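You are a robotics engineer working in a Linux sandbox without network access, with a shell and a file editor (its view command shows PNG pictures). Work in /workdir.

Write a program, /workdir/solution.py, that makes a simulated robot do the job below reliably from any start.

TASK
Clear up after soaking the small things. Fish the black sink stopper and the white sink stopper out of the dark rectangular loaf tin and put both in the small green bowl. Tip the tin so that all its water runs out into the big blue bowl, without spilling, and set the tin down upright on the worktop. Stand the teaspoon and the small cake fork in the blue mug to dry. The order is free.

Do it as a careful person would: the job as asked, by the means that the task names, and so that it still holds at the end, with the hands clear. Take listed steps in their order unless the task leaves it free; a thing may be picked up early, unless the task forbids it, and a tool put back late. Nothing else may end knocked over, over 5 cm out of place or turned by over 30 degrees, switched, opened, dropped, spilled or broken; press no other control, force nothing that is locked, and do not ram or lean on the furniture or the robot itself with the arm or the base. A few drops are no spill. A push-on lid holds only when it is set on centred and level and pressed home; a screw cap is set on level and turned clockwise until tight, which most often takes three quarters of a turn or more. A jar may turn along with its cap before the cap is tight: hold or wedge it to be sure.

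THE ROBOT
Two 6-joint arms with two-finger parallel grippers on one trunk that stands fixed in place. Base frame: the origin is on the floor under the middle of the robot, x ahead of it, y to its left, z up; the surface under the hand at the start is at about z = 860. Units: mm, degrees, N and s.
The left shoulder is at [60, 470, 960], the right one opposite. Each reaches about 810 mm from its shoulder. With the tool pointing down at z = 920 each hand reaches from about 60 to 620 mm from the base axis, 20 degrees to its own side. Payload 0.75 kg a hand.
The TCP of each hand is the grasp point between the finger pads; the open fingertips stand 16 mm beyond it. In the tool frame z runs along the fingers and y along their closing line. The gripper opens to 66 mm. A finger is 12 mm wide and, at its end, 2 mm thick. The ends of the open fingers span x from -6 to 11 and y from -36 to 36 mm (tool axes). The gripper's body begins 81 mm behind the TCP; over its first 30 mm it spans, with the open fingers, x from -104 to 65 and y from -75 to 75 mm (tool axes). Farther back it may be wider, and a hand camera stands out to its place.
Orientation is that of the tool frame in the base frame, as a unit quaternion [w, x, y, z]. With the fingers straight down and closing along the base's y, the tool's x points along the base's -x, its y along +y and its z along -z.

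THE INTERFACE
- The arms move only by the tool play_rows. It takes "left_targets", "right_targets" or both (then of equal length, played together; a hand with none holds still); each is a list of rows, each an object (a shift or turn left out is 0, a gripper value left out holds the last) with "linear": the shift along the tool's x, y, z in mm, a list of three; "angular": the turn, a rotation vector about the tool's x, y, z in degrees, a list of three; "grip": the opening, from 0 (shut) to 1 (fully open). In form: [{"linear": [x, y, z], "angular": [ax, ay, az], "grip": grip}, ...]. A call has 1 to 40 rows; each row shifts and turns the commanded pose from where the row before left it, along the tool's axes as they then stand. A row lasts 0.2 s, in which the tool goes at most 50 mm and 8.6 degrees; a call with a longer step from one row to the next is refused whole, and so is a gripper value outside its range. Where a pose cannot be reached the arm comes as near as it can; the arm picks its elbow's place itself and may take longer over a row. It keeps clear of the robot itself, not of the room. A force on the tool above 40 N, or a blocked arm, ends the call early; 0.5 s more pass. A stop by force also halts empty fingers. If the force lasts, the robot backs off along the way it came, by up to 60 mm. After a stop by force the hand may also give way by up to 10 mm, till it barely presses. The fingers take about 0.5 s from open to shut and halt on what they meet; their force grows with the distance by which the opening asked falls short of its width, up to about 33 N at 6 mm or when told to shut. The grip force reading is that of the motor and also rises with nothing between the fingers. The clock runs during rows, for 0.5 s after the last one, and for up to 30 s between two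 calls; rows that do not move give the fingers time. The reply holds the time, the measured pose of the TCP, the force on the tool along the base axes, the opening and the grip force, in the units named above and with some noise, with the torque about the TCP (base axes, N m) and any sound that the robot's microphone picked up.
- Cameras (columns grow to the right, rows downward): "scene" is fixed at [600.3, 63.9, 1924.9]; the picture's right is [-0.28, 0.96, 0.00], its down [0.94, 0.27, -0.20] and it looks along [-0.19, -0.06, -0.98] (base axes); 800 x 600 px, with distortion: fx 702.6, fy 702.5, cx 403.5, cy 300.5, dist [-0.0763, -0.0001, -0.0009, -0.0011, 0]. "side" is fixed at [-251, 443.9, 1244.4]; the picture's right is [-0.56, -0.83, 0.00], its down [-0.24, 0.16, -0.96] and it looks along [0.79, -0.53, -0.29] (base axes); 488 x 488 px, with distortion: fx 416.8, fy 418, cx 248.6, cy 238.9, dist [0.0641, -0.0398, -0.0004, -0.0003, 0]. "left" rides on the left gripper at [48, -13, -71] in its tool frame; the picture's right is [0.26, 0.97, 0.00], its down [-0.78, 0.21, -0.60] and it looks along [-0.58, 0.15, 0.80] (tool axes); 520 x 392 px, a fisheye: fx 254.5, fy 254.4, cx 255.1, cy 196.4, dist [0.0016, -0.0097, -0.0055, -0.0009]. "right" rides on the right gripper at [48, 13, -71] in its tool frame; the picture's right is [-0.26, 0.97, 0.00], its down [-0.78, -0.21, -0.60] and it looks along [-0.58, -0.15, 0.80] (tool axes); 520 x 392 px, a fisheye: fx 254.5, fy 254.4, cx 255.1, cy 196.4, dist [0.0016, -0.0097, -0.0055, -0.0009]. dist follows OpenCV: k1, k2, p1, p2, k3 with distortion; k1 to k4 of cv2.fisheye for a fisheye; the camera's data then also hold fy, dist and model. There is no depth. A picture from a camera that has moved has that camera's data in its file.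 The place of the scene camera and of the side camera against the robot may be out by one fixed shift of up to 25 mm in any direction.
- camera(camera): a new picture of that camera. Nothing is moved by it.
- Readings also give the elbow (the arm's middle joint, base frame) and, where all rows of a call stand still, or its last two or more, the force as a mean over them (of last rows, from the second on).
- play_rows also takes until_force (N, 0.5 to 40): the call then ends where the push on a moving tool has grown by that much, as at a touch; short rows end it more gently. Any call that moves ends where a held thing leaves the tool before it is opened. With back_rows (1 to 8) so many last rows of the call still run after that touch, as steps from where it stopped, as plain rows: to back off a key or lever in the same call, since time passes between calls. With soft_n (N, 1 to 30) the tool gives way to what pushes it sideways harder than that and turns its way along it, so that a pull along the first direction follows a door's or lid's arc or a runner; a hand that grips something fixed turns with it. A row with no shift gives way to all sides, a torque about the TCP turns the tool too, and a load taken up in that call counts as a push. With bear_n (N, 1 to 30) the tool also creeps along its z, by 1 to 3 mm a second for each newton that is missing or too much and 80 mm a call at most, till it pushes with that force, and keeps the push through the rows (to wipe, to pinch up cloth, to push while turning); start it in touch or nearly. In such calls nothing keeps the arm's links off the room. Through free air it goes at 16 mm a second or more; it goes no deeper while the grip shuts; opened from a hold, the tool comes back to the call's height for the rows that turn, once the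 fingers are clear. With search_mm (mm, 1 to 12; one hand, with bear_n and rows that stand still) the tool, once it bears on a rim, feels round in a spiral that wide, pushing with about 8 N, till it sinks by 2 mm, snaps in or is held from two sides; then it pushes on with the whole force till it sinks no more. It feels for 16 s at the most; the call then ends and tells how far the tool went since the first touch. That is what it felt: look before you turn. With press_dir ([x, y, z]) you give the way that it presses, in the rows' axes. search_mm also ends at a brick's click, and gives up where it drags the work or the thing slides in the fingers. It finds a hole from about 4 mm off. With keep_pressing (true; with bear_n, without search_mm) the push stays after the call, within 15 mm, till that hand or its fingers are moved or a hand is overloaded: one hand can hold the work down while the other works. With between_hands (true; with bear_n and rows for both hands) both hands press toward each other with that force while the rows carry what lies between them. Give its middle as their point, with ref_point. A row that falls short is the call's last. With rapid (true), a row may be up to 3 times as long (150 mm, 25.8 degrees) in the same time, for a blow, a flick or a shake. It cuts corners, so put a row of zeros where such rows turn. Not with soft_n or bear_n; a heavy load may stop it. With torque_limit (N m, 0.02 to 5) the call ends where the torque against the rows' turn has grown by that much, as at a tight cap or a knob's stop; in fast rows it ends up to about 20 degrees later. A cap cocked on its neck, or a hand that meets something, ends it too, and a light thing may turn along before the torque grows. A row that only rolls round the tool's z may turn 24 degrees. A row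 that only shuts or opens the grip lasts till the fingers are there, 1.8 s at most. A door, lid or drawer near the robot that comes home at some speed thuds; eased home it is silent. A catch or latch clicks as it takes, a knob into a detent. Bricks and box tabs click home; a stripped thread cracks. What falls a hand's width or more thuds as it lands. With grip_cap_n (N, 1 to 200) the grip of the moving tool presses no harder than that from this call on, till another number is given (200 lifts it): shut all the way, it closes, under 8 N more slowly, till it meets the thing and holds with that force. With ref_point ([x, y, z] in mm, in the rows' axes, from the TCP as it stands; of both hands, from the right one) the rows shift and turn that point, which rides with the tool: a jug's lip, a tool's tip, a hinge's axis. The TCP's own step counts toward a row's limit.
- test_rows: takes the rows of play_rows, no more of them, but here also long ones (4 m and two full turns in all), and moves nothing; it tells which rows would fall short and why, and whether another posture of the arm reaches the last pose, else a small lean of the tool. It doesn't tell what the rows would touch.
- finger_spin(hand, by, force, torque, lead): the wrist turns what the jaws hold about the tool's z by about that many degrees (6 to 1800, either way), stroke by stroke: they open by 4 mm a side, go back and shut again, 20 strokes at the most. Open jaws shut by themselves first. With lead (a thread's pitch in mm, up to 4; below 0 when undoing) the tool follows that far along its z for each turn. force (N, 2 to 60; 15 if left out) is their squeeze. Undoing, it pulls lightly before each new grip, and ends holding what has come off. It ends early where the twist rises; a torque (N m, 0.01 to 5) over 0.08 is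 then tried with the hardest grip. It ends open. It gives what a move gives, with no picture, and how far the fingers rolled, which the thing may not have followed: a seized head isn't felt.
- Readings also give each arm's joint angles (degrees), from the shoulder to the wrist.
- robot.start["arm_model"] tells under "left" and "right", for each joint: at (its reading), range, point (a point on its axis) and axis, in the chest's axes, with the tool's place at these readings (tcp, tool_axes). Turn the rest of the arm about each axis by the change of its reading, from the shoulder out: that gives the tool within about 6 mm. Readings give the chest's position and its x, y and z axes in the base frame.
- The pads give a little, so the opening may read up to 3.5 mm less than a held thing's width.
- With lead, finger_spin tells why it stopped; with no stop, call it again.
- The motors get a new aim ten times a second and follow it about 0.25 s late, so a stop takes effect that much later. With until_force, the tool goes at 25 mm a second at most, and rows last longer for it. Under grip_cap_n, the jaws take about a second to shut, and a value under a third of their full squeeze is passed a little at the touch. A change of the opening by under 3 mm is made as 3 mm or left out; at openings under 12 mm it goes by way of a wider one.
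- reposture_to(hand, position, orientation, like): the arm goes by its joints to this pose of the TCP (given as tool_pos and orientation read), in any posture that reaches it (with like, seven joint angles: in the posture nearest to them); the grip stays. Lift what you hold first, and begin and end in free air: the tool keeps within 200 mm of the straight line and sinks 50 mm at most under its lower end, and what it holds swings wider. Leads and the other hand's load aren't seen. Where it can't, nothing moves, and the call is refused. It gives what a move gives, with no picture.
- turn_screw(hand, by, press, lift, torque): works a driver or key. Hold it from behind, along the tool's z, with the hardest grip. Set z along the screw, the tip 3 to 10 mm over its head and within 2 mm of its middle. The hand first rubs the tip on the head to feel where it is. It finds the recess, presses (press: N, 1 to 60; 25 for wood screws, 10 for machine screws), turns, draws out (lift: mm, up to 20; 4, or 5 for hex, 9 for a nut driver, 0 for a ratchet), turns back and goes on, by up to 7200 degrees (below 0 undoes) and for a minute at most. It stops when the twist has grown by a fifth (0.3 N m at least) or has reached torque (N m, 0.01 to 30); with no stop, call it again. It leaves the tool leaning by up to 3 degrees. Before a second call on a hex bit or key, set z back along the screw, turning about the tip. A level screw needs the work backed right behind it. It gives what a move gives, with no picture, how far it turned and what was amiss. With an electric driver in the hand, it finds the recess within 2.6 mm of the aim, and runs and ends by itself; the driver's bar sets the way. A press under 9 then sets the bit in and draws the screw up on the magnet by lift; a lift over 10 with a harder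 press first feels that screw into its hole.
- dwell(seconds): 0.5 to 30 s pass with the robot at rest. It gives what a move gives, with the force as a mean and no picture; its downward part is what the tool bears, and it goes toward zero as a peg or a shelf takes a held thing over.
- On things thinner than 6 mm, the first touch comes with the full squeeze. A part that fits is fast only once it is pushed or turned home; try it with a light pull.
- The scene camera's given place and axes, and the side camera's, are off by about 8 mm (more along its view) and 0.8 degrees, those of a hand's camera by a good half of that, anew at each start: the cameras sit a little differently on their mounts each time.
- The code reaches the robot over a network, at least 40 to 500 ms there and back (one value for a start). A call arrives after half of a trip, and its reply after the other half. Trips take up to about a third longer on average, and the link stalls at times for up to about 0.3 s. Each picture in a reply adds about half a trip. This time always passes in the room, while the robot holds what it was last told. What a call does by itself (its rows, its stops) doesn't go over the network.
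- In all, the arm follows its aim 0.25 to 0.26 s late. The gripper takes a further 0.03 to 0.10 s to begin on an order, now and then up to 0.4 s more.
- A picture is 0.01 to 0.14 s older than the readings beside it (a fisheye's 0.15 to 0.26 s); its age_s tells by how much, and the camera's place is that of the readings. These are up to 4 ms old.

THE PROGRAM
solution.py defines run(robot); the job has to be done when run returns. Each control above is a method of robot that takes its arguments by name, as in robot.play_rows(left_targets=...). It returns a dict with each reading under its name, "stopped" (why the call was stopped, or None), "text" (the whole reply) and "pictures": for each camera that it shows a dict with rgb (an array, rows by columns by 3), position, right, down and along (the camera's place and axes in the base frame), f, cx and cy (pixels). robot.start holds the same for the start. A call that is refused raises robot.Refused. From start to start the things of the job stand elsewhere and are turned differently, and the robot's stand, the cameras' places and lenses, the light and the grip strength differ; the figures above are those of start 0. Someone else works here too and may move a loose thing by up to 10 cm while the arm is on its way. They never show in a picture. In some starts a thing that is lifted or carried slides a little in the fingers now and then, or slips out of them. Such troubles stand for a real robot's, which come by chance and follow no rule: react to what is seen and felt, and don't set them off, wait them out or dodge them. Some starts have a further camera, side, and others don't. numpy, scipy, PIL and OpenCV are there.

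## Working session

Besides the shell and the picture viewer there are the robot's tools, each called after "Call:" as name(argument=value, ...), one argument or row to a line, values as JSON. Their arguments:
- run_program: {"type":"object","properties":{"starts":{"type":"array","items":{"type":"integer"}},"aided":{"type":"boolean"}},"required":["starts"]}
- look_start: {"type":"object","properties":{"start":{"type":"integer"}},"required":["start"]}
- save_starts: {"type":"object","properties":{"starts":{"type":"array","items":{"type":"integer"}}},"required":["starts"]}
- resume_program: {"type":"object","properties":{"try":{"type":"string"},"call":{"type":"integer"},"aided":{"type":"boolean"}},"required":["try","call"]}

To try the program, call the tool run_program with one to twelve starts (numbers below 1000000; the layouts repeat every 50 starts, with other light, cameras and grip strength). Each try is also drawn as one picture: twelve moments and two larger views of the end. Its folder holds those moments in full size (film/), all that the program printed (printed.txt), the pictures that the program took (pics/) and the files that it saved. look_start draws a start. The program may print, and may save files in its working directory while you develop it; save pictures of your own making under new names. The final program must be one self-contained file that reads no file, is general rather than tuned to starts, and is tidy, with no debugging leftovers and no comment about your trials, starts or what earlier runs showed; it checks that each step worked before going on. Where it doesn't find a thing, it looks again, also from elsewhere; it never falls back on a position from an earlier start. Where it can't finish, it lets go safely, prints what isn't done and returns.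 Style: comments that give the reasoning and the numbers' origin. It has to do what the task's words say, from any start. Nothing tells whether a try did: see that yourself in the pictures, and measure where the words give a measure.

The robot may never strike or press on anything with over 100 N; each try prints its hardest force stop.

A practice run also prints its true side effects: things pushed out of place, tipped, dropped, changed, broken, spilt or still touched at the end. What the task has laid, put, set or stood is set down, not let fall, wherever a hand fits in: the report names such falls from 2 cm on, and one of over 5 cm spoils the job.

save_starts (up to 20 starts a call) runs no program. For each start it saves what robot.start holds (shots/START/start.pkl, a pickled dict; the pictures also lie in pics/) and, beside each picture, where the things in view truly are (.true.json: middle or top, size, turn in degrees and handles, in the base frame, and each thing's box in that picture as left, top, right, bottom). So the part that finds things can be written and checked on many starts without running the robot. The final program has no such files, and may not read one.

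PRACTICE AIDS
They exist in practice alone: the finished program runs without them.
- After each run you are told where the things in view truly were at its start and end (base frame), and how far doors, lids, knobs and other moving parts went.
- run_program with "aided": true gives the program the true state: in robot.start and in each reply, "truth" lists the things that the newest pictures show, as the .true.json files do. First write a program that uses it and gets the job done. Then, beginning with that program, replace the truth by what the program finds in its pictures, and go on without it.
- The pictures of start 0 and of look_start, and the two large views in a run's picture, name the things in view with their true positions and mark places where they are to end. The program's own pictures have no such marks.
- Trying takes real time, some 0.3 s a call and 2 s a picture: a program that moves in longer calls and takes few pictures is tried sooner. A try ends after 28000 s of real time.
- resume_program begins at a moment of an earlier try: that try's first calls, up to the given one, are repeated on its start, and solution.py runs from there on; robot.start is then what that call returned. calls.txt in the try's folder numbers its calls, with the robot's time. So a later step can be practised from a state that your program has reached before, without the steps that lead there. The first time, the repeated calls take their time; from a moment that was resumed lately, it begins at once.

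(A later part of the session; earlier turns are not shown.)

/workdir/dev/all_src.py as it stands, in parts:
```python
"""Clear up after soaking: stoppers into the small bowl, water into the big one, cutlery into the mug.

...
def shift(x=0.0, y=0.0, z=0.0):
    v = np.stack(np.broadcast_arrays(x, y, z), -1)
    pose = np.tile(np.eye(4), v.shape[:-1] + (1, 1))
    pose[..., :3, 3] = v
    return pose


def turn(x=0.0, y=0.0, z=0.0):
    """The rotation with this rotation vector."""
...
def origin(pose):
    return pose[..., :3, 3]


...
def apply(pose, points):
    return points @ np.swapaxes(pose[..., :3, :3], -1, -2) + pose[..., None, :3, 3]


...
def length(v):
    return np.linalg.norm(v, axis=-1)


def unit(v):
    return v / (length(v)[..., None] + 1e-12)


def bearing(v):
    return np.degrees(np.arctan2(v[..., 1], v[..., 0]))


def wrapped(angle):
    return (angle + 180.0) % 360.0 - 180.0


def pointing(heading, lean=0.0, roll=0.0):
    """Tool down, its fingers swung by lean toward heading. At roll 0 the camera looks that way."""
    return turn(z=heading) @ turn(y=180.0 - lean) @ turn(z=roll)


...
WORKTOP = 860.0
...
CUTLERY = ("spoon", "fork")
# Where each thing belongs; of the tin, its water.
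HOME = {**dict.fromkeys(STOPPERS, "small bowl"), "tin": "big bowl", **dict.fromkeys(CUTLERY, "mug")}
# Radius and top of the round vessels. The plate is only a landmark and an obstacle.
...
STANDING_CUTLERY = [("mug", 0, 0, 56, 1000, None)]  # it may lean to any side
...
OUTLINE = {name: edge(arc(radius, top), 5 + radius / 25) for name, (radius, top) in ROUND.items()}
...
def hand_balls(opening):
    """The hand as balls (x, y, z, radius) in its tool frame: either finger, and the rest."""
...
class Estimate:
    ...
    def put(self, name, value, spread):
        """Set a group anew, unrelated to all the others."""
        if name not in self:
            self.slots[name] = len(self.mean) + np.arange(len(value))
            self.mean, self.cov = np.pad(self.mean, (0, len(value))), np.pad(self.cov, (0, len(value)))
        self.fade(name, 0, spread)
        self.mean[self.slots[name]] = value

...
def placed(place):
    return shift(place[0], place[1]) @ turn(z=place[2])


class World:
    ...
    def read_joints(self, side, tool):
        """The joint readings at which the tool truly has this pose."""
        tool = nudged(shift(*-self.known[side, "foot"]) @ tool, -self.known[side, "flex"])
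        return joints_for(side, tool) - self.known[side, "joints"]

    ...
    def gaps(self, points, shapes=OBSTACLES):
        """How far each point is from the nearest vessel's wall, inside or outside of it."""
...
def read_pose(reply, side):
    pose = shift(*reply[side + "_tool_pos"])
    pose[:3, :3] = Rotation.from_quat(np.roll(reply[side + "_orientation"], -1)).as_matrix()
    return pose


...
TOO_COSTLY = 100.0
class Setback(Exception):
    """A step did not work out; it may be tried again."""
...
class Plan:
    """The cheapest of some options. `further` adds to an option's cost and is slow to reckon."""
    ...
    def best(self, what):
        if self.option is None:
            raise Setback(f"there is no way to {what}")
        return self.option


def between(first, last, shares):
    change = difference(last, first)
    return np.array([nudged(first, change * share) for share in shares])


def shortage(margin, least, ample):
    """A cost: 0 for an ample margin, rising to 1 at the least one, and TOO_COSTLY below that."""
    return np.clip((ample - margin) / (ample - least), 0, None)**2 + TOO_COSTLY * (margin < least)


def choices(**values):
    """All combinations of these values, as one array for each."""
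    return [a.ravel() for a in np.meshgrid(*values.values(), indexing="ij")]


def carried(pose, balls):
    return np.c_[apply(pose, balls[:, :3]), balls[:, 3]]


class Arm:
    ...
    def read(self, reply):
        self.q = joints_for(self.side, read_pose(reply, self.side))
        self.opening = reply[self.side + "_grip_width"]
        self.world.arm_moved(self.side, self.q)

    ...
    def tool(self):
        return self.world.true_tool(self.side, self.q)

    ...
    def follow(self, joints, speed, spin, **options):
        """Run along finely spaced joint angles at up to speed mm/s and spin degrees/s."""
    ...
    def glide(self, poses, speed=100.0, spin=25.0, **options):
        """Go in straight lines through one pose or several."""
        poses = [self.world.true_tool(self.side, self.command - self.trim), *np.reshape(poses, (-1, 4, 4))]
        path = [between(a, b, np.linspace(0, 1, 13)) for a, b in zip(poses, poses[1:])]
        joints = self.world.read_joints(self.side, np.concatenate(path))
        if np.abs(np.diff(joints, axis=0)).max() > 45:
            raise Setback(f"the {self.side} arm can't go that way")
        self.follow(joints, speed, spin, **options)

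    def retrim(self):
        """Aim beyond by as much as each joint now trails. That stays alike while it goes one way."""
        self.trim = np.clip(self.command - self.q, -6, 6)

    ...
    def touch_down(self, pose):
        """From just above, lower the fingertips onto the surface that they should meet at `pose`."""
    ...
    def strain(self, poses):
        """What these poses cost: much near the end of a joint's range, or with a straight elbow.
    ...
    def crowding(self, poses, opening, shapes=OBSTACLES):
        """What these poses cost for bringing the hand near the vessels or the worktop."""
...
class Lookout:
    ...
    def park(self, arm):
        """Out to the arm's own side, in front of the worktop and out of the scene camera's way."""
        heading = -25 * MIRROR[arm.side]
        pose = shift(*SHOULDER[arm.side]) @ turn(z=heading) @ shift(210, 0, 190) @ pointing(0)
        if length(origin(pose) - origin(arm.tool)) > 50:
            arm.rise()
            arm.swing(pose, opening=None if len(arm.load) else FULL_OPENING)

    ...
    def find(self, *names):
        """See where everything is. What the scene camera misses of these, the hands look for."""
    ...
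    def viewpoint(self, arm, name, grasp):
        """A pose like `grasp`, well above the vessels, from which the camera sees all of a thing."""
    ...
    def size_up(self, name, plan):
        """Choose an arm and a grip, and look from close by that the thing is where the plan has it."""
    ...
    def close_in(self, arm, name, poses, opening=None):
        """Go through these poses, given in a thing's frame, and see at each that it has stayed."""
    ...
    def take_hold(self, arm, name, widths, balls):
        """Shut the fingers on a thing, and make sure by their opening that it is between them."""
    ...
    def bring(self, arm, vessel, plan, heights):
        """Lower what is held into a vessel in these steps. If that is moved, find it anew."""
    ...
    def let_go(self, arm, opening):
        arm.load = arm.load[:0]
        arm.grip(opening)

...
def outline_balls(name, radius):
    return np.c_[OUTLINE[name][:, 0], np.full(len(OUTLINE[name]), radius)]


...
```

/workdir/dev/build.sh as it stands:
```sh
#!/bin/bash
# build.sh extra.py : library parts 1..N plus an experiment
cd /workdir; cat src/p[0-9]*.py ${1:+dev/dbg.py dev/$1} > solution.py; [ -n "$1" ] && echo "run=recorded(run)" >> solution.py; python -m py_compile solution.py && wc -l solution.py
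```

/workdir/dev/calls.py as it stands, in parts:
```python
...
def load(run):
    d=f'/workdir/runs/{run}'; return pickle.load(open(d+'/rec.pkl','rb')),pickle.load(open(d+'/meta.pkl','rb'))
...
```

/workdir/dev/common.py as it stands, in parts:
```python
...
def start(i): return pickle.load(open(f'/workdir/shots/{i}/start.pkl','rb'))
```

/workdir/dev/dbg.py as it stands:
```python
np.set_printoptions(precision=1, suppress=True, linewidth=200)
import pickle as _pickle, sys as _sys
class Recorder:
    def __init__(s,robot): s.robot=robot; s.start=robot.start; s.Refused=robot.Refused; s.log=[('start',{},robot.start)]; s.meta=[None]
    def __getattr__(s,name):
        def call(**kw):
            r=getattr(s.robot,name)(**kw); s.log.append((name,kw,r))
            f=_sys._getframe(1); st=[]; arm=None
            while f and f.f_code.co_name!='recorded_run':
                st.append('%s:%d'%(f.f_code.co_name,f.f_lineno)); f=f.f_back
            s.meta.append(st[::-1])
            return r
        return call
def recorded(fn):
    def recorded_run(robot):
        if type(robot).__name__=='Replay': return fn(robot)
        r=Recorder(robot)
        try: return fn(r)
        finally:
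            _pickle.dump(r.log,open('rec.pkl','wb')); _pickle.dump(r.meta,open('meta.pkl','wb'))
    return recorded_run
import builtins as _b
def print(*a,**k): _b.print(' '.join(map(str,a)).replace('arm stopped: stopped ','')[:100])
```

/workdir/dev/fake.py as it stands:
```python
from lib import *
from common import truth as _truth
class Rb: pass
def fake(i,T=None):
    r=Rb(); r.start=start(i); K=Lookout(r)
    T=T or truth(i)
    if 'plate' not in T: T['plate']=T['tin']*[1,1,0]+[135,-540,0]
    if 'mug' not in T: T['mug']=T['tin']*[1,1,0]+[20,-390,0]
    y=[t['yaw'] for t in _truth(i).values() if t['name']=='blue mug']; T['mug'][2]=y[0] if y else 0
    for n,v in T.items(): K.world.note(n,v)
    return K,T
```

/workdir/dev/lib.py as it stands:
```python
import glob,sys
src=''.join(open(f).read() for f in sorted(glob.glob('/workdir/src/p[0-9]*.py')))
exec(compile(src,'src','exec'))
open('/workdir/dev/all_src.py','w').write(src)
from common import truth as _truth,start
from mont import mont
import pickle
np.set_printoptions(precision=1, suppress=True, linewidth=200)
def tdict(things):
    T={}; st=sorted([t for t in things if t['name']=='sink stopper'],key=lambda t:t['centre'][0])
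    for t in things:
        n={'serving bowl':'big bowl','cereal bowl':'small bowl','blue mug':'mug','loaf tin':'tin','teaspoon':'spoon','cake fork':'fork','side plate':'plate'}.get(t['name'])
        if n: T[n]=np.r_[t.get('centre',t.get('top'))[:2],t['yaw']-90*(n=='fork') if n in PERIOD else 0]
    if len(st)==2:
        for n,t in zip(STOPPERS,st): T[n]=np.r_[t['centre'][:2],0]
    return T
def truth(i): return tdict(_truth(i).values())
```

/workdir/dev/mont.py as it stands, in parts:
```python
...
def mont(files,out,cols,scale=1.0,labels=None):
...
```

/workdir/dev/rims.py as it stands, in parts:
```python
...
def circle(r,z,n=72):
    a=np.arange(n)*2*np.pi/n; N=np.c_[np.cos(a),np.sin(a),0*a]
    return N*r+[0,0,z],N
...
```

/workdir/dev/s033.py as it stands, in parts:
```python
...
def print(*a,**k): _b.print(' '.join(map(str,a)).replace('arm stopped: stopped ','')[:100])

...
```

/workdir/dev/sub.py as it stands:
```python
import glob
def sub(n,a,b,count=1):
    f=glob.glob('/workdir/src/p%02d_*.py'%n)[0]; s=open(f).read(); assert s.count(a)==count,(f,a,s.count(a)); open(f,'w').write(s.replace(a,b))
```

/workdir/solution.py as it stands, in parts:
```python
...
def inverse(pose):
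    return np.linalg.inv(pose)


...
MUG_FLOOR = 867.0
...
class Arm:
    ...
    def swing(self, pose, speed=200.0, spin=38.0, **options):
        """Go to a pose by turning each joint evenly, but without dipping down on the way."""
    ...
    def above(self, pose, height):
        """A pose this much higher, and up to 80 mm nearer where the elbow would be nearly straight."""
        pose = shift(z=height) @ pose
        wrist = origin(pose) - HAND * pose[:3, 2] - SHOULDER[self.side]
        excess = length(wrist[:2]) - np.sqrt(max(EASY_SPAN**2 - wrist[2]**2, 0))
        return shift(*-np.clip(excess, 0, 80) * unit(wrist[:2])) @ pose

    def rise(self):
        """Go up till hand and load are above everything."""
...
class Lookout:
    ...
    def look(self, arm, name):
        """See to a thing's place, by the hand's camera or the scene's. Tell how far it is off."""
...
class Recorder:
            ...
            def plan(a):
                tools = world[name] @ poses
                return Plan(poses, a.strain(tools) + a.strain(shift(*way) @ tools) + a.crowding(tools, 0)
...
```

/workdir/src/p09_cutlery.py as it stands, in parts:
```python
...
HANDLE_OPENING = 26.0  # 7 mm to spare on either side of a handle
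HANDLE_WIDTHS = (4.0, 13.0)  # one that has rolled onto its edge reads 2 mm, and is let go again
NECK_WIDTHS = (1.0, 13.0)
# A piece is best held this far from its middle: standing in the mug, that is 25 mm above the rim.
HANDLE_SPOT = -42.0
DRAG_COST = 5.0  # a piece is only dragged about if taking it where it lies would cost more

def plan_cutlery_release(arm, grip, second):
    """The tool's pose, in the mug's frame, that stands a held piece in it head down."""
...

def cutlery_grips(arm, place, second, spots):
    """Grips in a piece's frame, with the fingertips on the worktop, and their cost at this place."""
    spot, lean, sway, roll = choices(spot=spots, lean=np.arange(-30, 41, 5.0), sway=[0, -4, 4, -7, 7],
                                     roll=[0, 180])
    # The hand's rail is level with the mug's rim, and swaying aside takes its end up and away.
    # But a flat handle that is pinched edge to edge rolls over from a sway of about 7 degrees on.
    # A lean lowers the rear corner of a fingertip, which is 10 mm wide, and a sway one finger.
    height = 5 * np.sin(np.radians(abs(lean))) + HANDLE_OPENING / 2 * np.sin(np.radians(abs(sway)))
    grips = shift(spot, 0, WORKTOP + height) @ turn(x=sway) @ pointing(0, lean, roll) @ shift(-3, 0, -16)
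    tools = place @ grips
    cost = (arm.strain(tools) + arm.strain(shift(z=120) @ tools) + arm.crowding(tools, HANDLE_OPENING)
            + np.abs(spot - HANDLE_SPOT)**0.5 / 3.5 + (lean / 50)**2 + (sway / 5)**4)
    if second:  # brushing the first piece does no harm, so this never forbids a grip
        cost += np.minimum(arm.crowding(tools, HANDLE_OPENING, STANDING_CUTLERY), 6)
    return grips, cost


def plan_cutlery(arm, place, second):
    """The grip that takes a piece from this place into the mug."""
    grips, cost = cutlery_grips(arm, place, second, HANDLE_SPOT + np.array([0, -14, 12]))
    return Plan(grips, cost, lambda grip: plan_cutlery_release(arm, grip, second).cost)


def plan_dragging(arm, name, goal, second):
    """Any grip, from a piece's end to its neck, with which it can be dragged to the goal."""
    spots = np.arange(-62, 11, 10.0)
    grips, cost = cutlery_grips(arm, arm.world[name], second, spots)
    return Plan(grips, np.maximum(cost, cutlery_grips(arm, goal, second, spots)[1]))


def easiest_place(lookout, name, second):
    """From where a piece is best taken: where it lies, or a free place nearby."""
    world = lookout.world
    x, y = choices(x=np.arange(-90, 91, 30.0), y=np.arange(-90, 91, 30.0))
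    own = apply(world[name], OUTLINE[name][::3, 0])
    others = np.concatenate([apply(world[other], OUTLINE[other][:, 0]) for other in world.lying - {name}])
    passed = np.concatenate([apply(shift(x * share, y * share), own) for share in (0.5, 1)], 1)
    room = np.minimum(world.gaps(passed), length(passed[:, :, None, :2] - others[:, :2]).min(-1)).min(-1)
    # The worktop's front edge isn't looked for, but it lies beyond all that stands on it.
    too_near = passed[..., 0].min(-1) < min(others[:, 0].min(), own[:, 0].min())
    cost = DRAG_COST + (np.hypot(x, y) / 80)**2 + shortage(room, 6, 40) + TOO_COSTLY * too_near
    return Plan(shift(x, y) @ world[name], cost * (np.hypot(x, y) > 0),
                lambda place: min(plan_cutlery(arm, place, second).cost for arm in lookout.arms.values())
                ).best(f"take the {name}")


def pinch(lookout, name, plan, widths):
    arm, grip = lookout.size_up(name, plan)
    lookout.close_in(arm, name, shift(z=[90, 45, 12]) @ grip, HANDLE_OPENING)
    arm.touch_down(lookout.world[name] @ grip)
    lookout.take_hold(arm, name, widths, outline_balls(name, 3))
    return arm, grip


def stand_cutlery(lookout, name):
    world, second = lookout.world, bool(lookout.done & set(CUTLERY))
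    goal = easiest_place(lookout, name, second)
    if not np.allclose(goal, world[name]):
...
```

```bash
cd /workdir/dev; cat > ed2.py <<'E'
from sub import sub
sub(5,'''        joints = self.world.read_joints(self.side, np.concatenate(path))
        if np.abs(np.diff(joints, axis=0)).max() > 45:
            raise Setback(f"the {self.side} arm can't go that way")
        self.follow(joints, speed, spin, **options)
''','''        joints = np.r_[[self.command], self.world.read_joints(self.side, np.concatenate(path))]
        # A joint that would pass half a turn waits at the end of its range.
        self.follow(np.unwrap(joints, axis=0, period=360)[1:], speed, spin, **options)
''')
s=open('/workdir/src/p09_cutlery.py').read()
a=s.index('def cutlery_grips')
s=s[:a]+'''def plan_cutlery(arm, place, second):
    """The grip, in a piece's frame, that takes it from this place into the mug."""
    lean, sway, roll = choices(lean=np.arange(-30, 41, 5.0), sway=[0, -4, 4, -7, 7], roll=[0, 180])
    # The hand's rail is level with the mug's rim, and swaying aside takes its end up and away.
    # But a flat handle that is pinched edge to edge rolls over from a sway of about 7 degrees on.
    # The fingertips meet the worktop: with a lean by a corner (they are 10 mm wide), with a sway
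    # by one finger.
    height = 5 * np.sin(np.radians(abs(lean))) + HANDLE_OPENING / 2 * np.sin(np.radians(abs(sway)))
    grips = (shift(HANDLE_SPOT, 0, WORKTOP + height) @ turn(x=sway) @ pointing(0, lean, roll)
             @ shift(-3, 0, -16))
    tools = place @ grips
    cost = (arm.strain(tools) + arm.strain(shift(z=120) @ tools) + arm.crowding(tools, HANDLE_OPENING)
            + (lean / 50)**2 + (sway / 5)**4)
    if second:  # brushing the first piece does no harm, so this never forbids a grip
        cost += np.minimum(arm.crowding(tools, HANDLE_OPENING, STANDING_CUTLERY), 6)
    return Plan(grips, cost, lambda grip: plan_cutlery_release(arm, grip, second).cost)


def plan_dragging(arm, name, goal):
    """The pose, in a piece's frame, in which the shut fingertips press on it to drag it to the goal."""
    spot, heading, lean, roll = choices(spot=[-58, -44, -30, 46], heading=np.arange(0, 360, 30.0),
                                        lean=[0, 20, 40], roll=np.arange(0, 360, 30.0))
    _, across, rising = pointing(heading, lean, roll)[:, :3, 0].T  # the line of the fingertips' edge
    corner = 3 - np.clip(25 * rising, -5, 5)  # where that isn't level, its lower end presses
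    presses = shift(spot, 0, WORKTOP + 5) @ pointing(heading, lean, roll) @ shift(-corner, 0, -16)
    # A spoon rolls away from under the fingers unless their edge lies across its handle.
    cost = (lean / 50)**2 + (1 - across**2) + (spot > 0) / 2
    for place in between(arm.world[name], goal, (0, 0.5, 1)):
        cost += (arm.strain(place @ presses) + arm.crowding(place @ presses, 0)) / 2
        few = np.argsort(cost)[:200]
        presses, cost = presses[few], cost[few]
    return Plan(presses, cost + TOO_COSTLY * (cost >= TOO_COSTLY / 2))


def easiest_place(lookout, name, second):
    """From where a piece is best taken: where it lies, or a free place that it can be dragged to."""
    world = lookout.world
    x, y = choices(x=np.arange(-120, 121, 30.0), y=np.arange(-120, 121, 30.0))
    own = apply(world[name], OUTLINE[name][::3, 0])
    others = np.concatenate([apply(world[other], OUTLINE[other][:, 0]) for other in world.lying - {name}])
    there = apply(shift(x, y), own)
    room = np.minimum(world.gaps(there), length(there[:, :, None, :2] - others[:, :2]).min(-1)).min(-1)
    # The worktop's front edge isn't looked for, but it lies beyond all that stands on it.
    too_near = there[..., 0].min(-1) < min(others[:, 0].min(), own[:, 0].min())
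    cost = DRAG_COST + (np.hypot(x, y) / 80)**2 + shortage(room, 6, 40) + TOO_COSTLY * too_near

    def effort(place):
        taking = min(plan_cutlery(arm, place, second).cost for arm in lookout.arms.values())
        if taking >= TOO_COSTLY or np.allclose(place, world[name]):
            return taking
        return taking + min(plan_dragging(arm, name, place).cost for arm in lookout.arms.values())

    return Plan(shift(x, y) @ world[name], cost * (np.hypot(x, y) > 0), effort).best(f"take the {name}")


def drag(lookout, name, goal):
    """Draw a piece along under the fingertips, which cling to it better than the worktop does."""
    world = lookout.world
    arm, press = lookout.size_up(name, lambda arm: plan_dragging(arm, name, goal))
    lookout.close_in(arm, name, shift(z=[90, 45]) @ press, HANDLE_OPENING)
    arm.glide(world[name] @ shift(z=12) @ press, speed=50, opening=0)
    arm.retrim()
    arm.touch_down(world[name] @ press)
    pressing = shift(z=-5) @ arm.tool  # 5 to 10 N, as soft as the arm is
    arm.glide([pressing, shift(*origin(goal) - origin(world[name])) @ pressing], speed=30)
    lookout.park(arm)
    lookout.find(name)


def stand_cutlery(lookout, name):
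    world, second = lookout.world, bool(lookout.done & set(CUTLERY))
    for _ in range(3):
        goal = easiest_place(lookout, name, second)
        if np.allclose(goal, world[name]):
            break
        drag(lookout, name, goal)
    arm, grip = lookout.size_up(name, lambda arm: plan_cutlery(arm, world[name], second))
    lookout.close_in(arm, name, shift(z=[90, 45, 12]) @ grip, HANDLE_OPENING)
    arm.touch_down(world[name] @ grip)
    lookout.take_hold(arm, name, HANDLE_WIDTHS, outline_balls(name, 3))
    lookout.bring(arm, "mug", lambda: plan_cutlery_release(arm, grip, second), [140, 100, 35, 0])
    lookout.let_go(arm, HANDLE_OPENING)


'''
s=s.replace('NECK_WIDTHS = (1.0, 13.0)\n','').replace('DRAG_COST = 5.0','DRAG_COST = 2.5')
open('/workdir/src/p09_cutlery.py','w').write(s)
E
python ed2.py; cat > t27.py <<'E'
"""planning coverage for pieces dropped around the mug"""
from fake import *
import time
rng=np.random.default_rng(int(sys.argv[1])); ims=[]
for n in range(int(sys.argv[2])):
    i=rng.integers(40); K,T=fake(i); W=K.world; name='spoon'
    while 1:
        a=rng.uniform(0,6.28); p=np.r_[T['mug'][:2]+rng.uniform(45,110)*np.array([np.cos(a),np.sin(a)]),rng.uniform(0,360)]
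        o=apply(placed(p),OUTLINE[name][:,0])
        if all(length(o[:,:2]-T[v][:2]).min()>r for v,r in (('mug',40),('big bowl',65),('small bowl',45),('plate',85))): break
    W.known.put(name,p,[1,1,1]); t=time.time(); txt=''
    im=np.zeros((300,300,3),np.uint8); P=lambda v:tuple(np.round(150-(v[[1,0]]-T['mug'][[1,0]])*.6).astype(int).tolist())
    for v in W.lying:
        for q in apply(W[v],OUTLINE[v][:,0]): cv2.circle(im,P(q),1,(255,255,255) if v!=name else (0,255,255),-1)
    try:
        goal=easiest_place(K,name,False)
        if np.allclose(goal,W[name]): txt='take %.1f'%min(plan_cutlery(a,goal,False).cost for a in K.arms.values())
        else:
            pl=min([(plan_dragging(a,name,goal),a) for a in K.arms.values()],key=lambda x:x[0].cost); tool=W[name]@pl[0].option
            txt='drag %.1f %s l%d'%(pl[0].cost,pl[1].side[0],np.degrees(np.arccos(-tool[2,2])))
            for q in apply(goal,OUTLINE[name][:,0]): cv2.circle(im,P(q),1,(0,255,0),-1)
            for b in carried(tool,hand_balls(0)[2])[:-2]: cv2.circle(im,P(b),int(b[3]*.6),(255,100,0),1)
            cv2.circle(im,P(apply(tool,np.array([[3,0,16.]]))[0]),3,(0,0,255),-1)
            try: K.viewpoint(pl[1],name,tool)
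            except Setback: txt+=' NOVIEW'
    except Setback as e: txt='NO'
    cv2.putText(im,'%d %s %.0fs'%(i,txt,time.time()-t),(4,16),0,0.55,(0,255,255),1); cv2.rectangle(im,(0,0),(299,299),(90,90,90)); ims.append(im)
mont(ims,'z.png',6)
E
OMP_NUM_THREADS=1 timeout 570 python t27.py 0 24
```

```text
(no output)
```

View /workdir/dev/z.png

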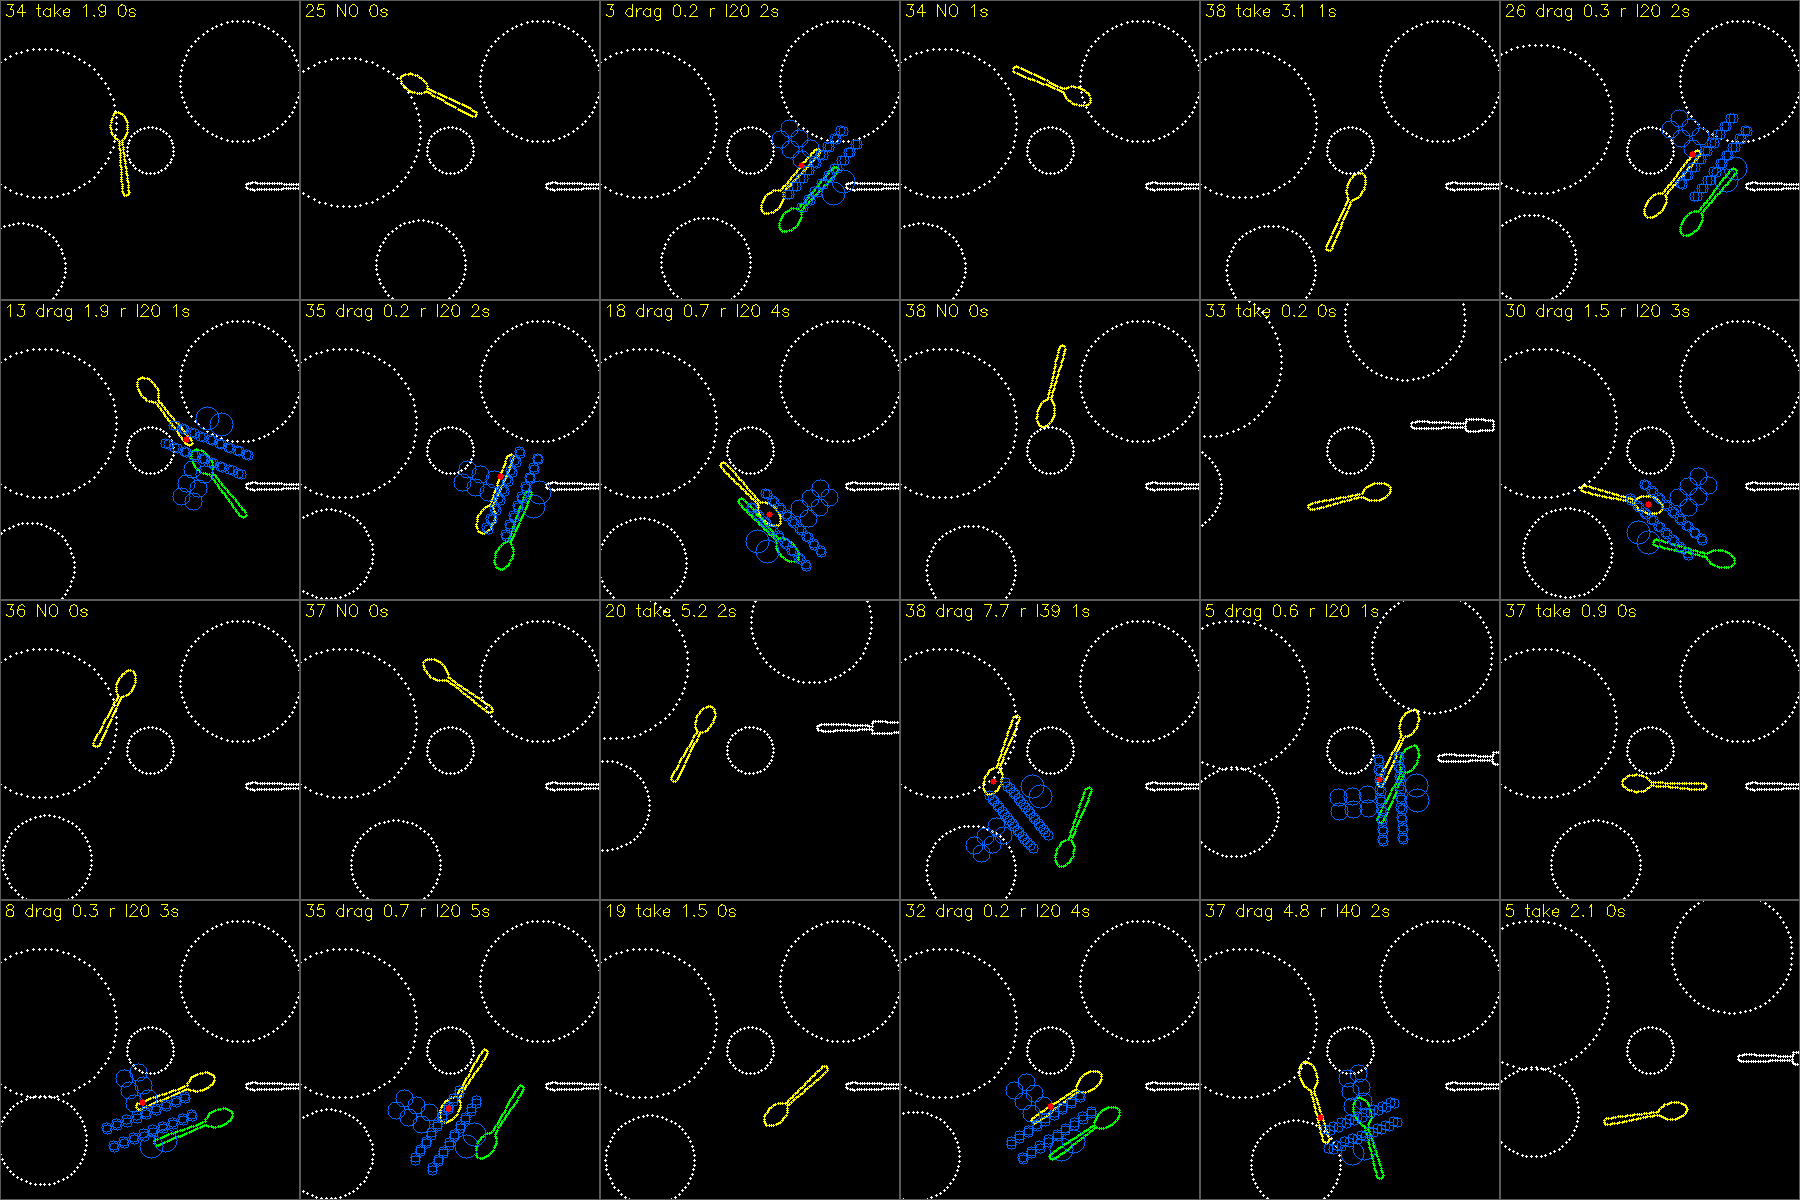

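```bash
cd /workdir/dev; cat > ed2.py <<'E'
from sub import sub
sub(9,'''    for place in between(arm.world[name], goal, (0, 0.5, 1)):
        cost += (arm.strain(place @ presses) + arm.crowding(place @ presses, 0)) / 2
        few = np.argsort(cost)[:200]
        presses, cost = presses[few], cost[few]
    return Plan(presses, cost + TOO_COSTLY * (cost >= TOO_COSTLY / 2))
''','''    first = arm.world[name] @ presses
    few = np.argsort(cost + arm.strain(first) + arm.crowding(first, 0))[:150]
    tools = between(arm.world[name], goal, np.linspace(0, 1, 7))[:, None] @ presses[few]
    return Plan(presses[few], cost[few] + (arm.strain(tools) + arm.crowding(tools, 0)).max(0))
''')
sub(9,'x=np.arange(-120, 121, 30.0), y=np.arange(-120, 121, 30.0))\n    own','x=np.arange(-240, 91, 30.0), y=np.arange(-210, 211, 30.0))\n    own')
E
python ed2.py; OMP_NUM_THREADS=1 timeout 570 python t27.py 0 24
```

```text
(no output)
```

View /workdir/dev/z.png

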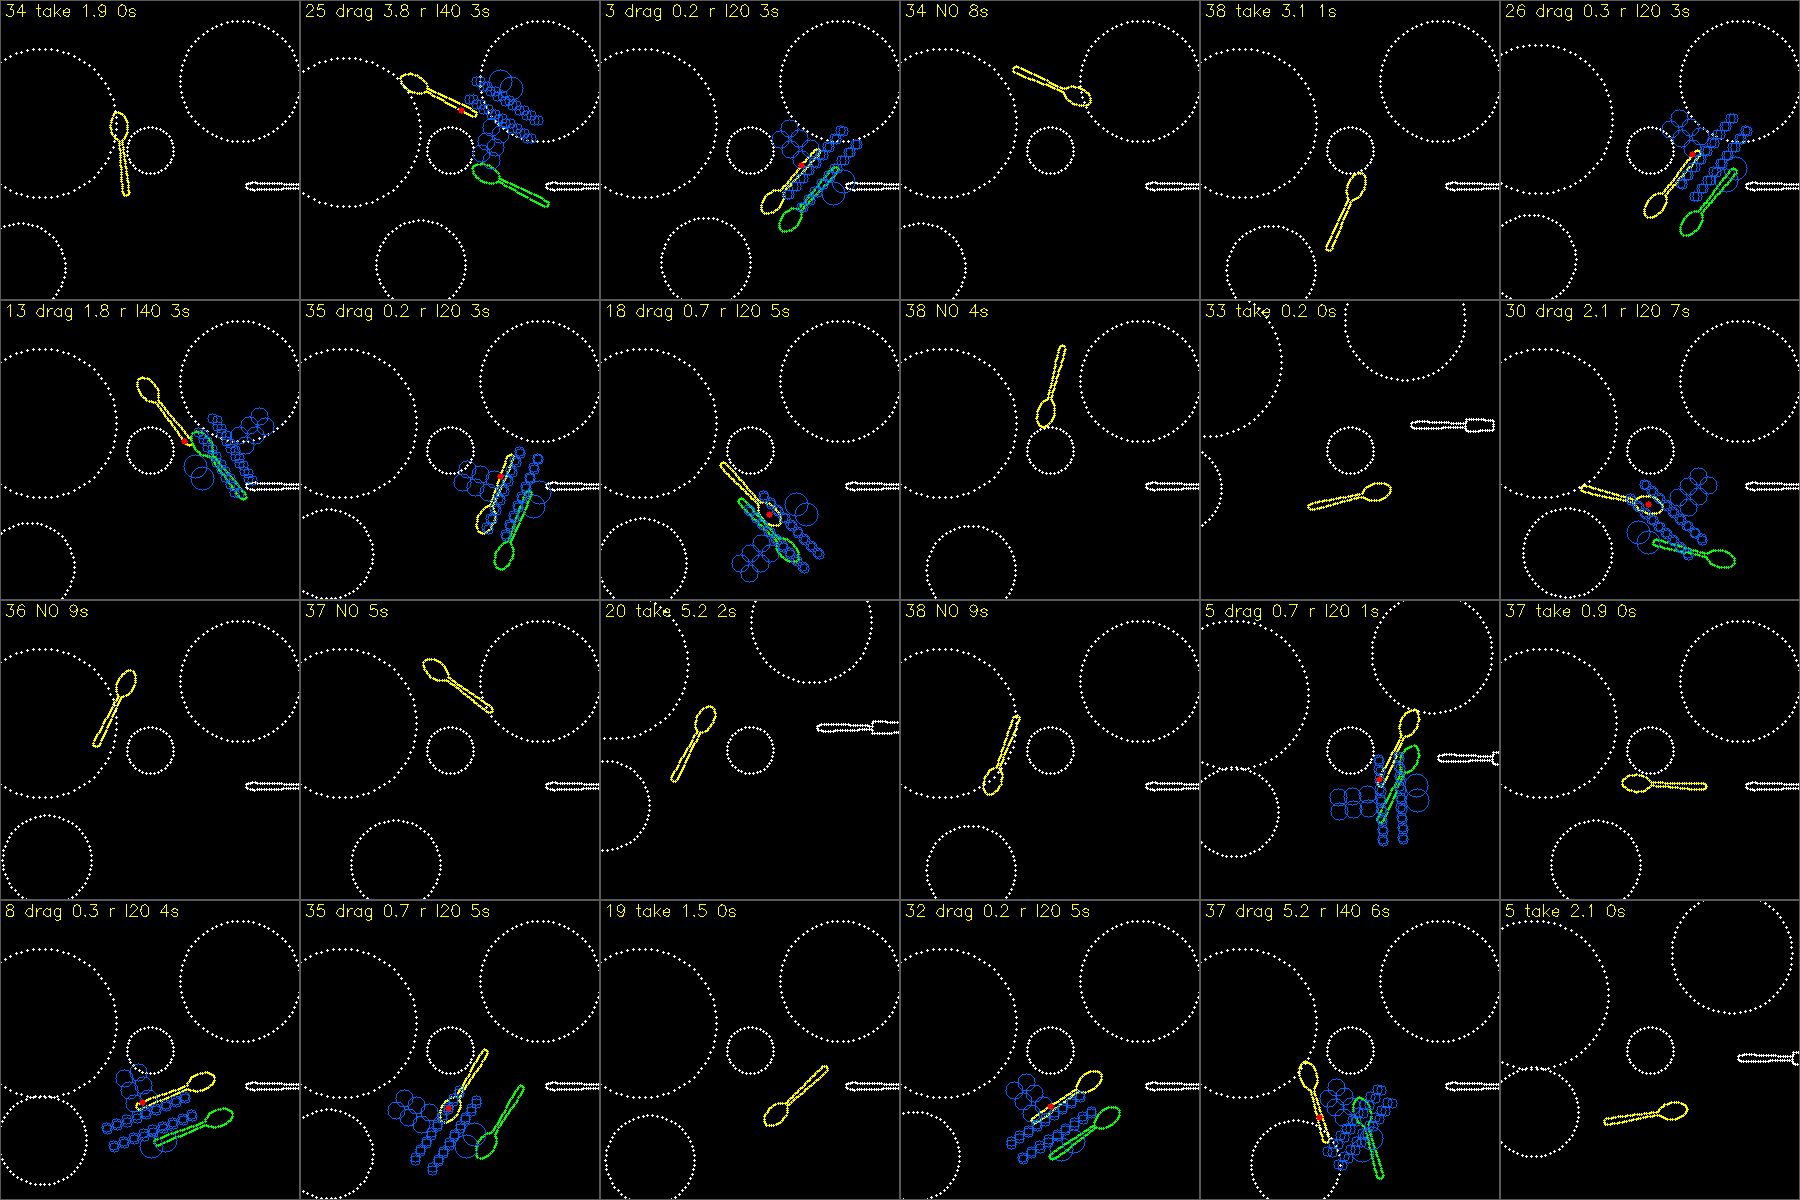

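```bash
cd /workdir/dev; python - <<'E'
from sub import sub
sub(9,'x=np.arange(-240, 91, 30.0), y=np.arange(-210, 211, 30.0))\n    own','x=np.arange(-180, 91, 30.0), y=np.arange(-150, 151, 30.0))\n    own')
E
cat > t28.py <<'E'
"""true tip of held cutlery against the mug's middle just before entry: along the hand's direction (+ = hand's side), across"""
from calls import *
R=[]
for run in sorted(sum([glob.glob('/workdir/runs/'+a+'*') for a in sys.argv[1:]],[])):
    run=run.split('/')[-1]
    try: L,M=load(run)
    except: continue
    mug=None; out=[]
    for i,(n,k,r) in enumerate(L):
        for t in r.get('truth') or []:
            if t['name']=='blue mug': mug=np.array(t['top'])
        if n=='play_rows' and any('stand_cut' in x for x in M[i]) and any('let_go' in x for x in M[i]):
            js=[j for j in range(i-14,i) if L[j][0]=='play_rows' and any('close_in' in x for x in M[j]) and any('bring' in x for x in M[j])]
            if not js: continue
            s='left' if 'left_targets' in k else 'right'; j=js[0]; T=read_pose(L[j][2],s)
            C=[t for t in L[j][2]['truth'] if t['name'] in('teaspoon','cake fork') and t['centre'][2]>980]
            if not C: continue
            t=C[0]; back=-unit(T[:2,2]); side=np.array([-back[1],back[0]])
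            if len(R)==0: print(t)
            c=(np.array(t['centre'])-mug)[:2]
            R.append((t['name'][0]=='c',c@back,c@side,t['tilt'],t['foot_top_z'][0]))
            out.append('%s back %3d side %3d tilt %d yaw-h %d foot %d'%(t['name'][:3],*R[-1][1:4],wrapped(t['yaw']-bearing(back)),R[-1][4]))
    print(run,*out,sep=' | ')
R=np.array(R)
for f in (0,1): print(np.median(R[R[:,0]==f],0),R[R[:,0]==f].std(0))
E
python t28.py 025 032 | cut -c1-260
```

```text
{'name': 'teaspoon', 'centre': [563.0, -57.0, 1045.0], 'size': [140.0, 29.0, 14.0], 'yaw': -171.0, 'tilt': 70, 'foot_top_z': [977.0, 1113.0], 'handles': [[570.0, -56.0, 1063.0]]}
025_start12 | tea back -13 side  -1 tilt 70 yaw-h 1 foot 977 | cak back  -6 side  -2 tilt 164 yaw-h 91 foot 975
025_start21 | tea back  -9 side   2 tilt 78 yaw-h 0 foot 976 | cak back  -3 side   0 tilt 164 yaw-h 90 foot 980
025_start22 | tea back   2 side   1 tilt 86 yaw-h -26 foot 986 | cak back   2 side   2 tilt 175 yaw-h 91 foot 994
025_start23 | tea back -10 side   0 tilt 78 yaw-h 1 foot 986 | cak back  -7 side  -1 tilt 170 yaw-h 88 foot 983
025_start24 | tea back   2 side  -1 tilt 85 yaw-h 4 foot 981 | cak back  -7 side   3 tilt 168 yaw-h 90 foot 984
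025_start25 | tea back  -4 side   1 tilt 84 yaw-h -5 foot 978 | cak back  -7 side  -1 tilt 170 yaw-h 90 foot 977
025_start26 | tea back -12 side   3 tilt 80 yaw-h 0 foot 978 | cak back  -7 side   2 tilt 168 yaw-h 89 foot 983
025_start27 | tea back   5 side   2 tilt 84 yaw-h 11 foot 975 | cak back   1 side   1 tilt 170 yaw-h 91 foot 982
025_start39 | tea back   3 side   2 tilt 86 yaw-h -6 foot 976 | cak back  -5 side   1 tilt 165 yaw-h 89 foot 982
025_start5 | tea back  -7 side  -2 tilt 76 yaw-h -1 foot 974 | cak back  -9 side  -3 tilt 160 yaw-h 91 foot 981
032_start50 | tea back  -7 side   3 tilt 76 yaw-h -1 foot 981 | cak back  -5 side   2 tilt 164 yaw-h 87 foot 980
032_start51 | tea back  -9 side   0 tilt 75 yaw-h 0 foot 975 | cak back  -4 side   3 tilt 164 yaw-h 90 foot 981
032_start52 | tea back  -8 side   2 tilt 76 yaw-h 0 foot 972 | cak back  -6 side   0 tilt 164 yaw-h 89 foot 980
032_start53 | tea back   0 side   0 tilt 80 yaw-h 2 foot 975 | cak back  -1 side   1 tilt 164 yaw-h 92 foot 983
032_start54 | tea back -10 side   2 tilt 78 yaw-h -4 foot 976 | cak back  -2 side  -1 tilt 166 yaw-h 89 foot 982
032_start55 | tea back  -8 side  -2 tilt 76 yaw-h 1 foot 976 | cak back -11 side  -1 tilt 159 yaw-h 90 foot 979
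032_start56 | tea back  -8 side  -1 tilt 75 yaw-h 9 foot 962 | cak back -11 side  -1 tilt 159 yaw-h 91 foot 978
032_start57 | tea back  -8 side   1 tilt 76 yaw-h 0 foot 978 | cak back  -7 side   0 tilt 159 yaw-h 88 foot 984
032_start58 | tea back   3 side   2 tilt 84 yaw-h 11 foot 974 | cak back  -4 side   1 tilt 164 yaw-h 94 foot 981
032_start59 | cak back -11 side   1 tilt 166 yaw-h 90 foot 984
032_start60 | tea back -30 side   1 tilt 103 yaw-h -178 foot 960 | cak back -11 side   0 tilt 164 yaw-h 90 foot 973
032_start61 | tea back  -8 side   2 tilt 76 yaw-h -1 foot 974 | cak back  -4 side   0 tilt 165 yaw-h 90 foot 979
[  0.   -8.3   1.8  78.  976. ] [0.  7.9 2.  6.7 6. ]
[  1.   -6.4   0.9 164.  981. ] [0.  3.9 1.8 3.9 4. ]
```

```bash
cd /workdir/dev; cat > ed2.py <<'E'
from sub import sub
sub(6,'''    def bring(self, arm, vessel, plan, heights):
        """Lower what is held into a vessel in these steps. If that is moved, find it anew."""
        arm.rise()
        for _ in range(3):
            release = plan().best(f"reach into the {vessel}")
            arm.swing(arm.above(self.world[vessel] @ release, heights[0]), rest=1)
            try:
                if self.look(arm, vessel) < 15:
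                    self.close_in(arm, vessel, shift(z=heights[1:]) @ release)
                    return
''','''    def bring(self, arm, vessel, plan, heights, short=0.0):
        """Lower what is held into a vessel by these heights. If that is moved, find it anew.

        Till the last step the hand stays `short` of where its fingers point to.
        """
        arm.rise()
        for _ in range(3):
            release = plan().best(f"reach into the {vessel}")
            entry = shift(*-short * unit(release[:2, 2])) @ release
            arm.swing(arm.above(self.world[vessel] @ entry, heights[0]), rest=1)
            try:
                if self.look(arm, vessel) < 15:
                    self.close_in(arm, vessel, [*shift(z=heights[1:]) @ entry, release])
                    return
''')
sub(7,'[150, 70, 15, 0]','[150, 70, 15]')
sub(9,'''    lookout.bring(arm, "mug", lambda: plan_cutlery_release(arm, grip, second), [140, 100, 35, 0])
''','''    # The tip enters 11 mm from the mug's near wall. If the head has sagged in the grip by up to
    # 30 degrees, it then still finds the mouth, which is 70 mm wide.
    lookout.bring(arm, "mug", lambda: plan_cutlery_release(arm, grip, second), [140, 100, 35], short=12)
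''')
sub(9,'''    # The piece's top leans away from the hand, so that it falls clear of the fingers. Its tip goes
    # in on the hand's side: a head that has sagged in the grip then still finds the mug's mouth,
    # and the second piece passes the head of the first.
    tip = shift(14, 0, MUG_FLOOR + 13) if second else shift(7, 0, MUG_FLOOR + 7)
''','''    # The piece's top leans away from the hand, so that it falls clear of the fingers. The second
    # piece is let go a little higher, since it comes to rest on the head of the first.
    tip = shift(12, 0, MUG_FLOOR + (13 if second else 7))
''')
E
python ed2.py; cat > e12.py <<'E'

# one piece sags by 27 degrees in the grip; the other is let go beside the mug once
CHORES={k:v for k,v in CHORES.items() if k in CUTLERY}
_take=Lookout.take_hold; _bring=Lookout.bring; _S={}
def _rng(s):
    if 'rng' not in _S:
        _S['rng']=np.random.default_rng(int(s.robot.start["right_contact_force"][0]*10+s.robot.start["left_contact_force"][1]*100+5000))
        _S['sag']=CUTLERY[_S['rng'].random()<0.6]; _S['drop']=[n for n in CUTLERY if n!=_S['sag']][0]
    return _S['rng']
def _th(s,arm,name,widths,balls):
    _rng(s); _S['name']=name
    if name==_S['sag']:
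        _S['sag']=None; t=arm.tool; P=s.world[name]@shift(HANDLE_SPOT,0,WORKTOP+2)
        new=P@shift(z=1.5)@turn(y=-27)@inverse(P)@t
        arm.glide([shift(z=12)@t,shift(z=12)@new],speed=40); arm.retrim(); arm.touch_down(new)
        _take(s,arm,name,widths,balls); print('sagged',name)
    else: _take(s,arm,name,widths,balls)
def _br(s,arm,vessel,plan,heights,short=0):
    if _S['name']==_S['drop']:
        _S['drop']=None; arm.rise(); rel=s.world['mug']@plan().best('x'); a=bearing(-rel[:2,2])+_rng(s).uniform(-110,110)
        arm.swing(shift(65*np.cos(np.radians(a)),65*np.sin(np.radians(a)),95)@rel,rest=1); s.let_go(arm,30)
        raise Setback('dropped at %d'%a)
    _bring(s,arm,vessel,plan,heights,short)
Lookout.take_hold=_th; Lookout.bring=_br
_drag=drag
def drag(lookout,name,goal):
    a=lookout.world.known[name].copy(); _drag(lookout,name,goal); print('drag',a,'goal',origin(goal)[:2],'now',lookout.world.known[name])
E
./build.sh e12.py; cp ../solution.py s034.py
```

```text
1516 solution.py
```

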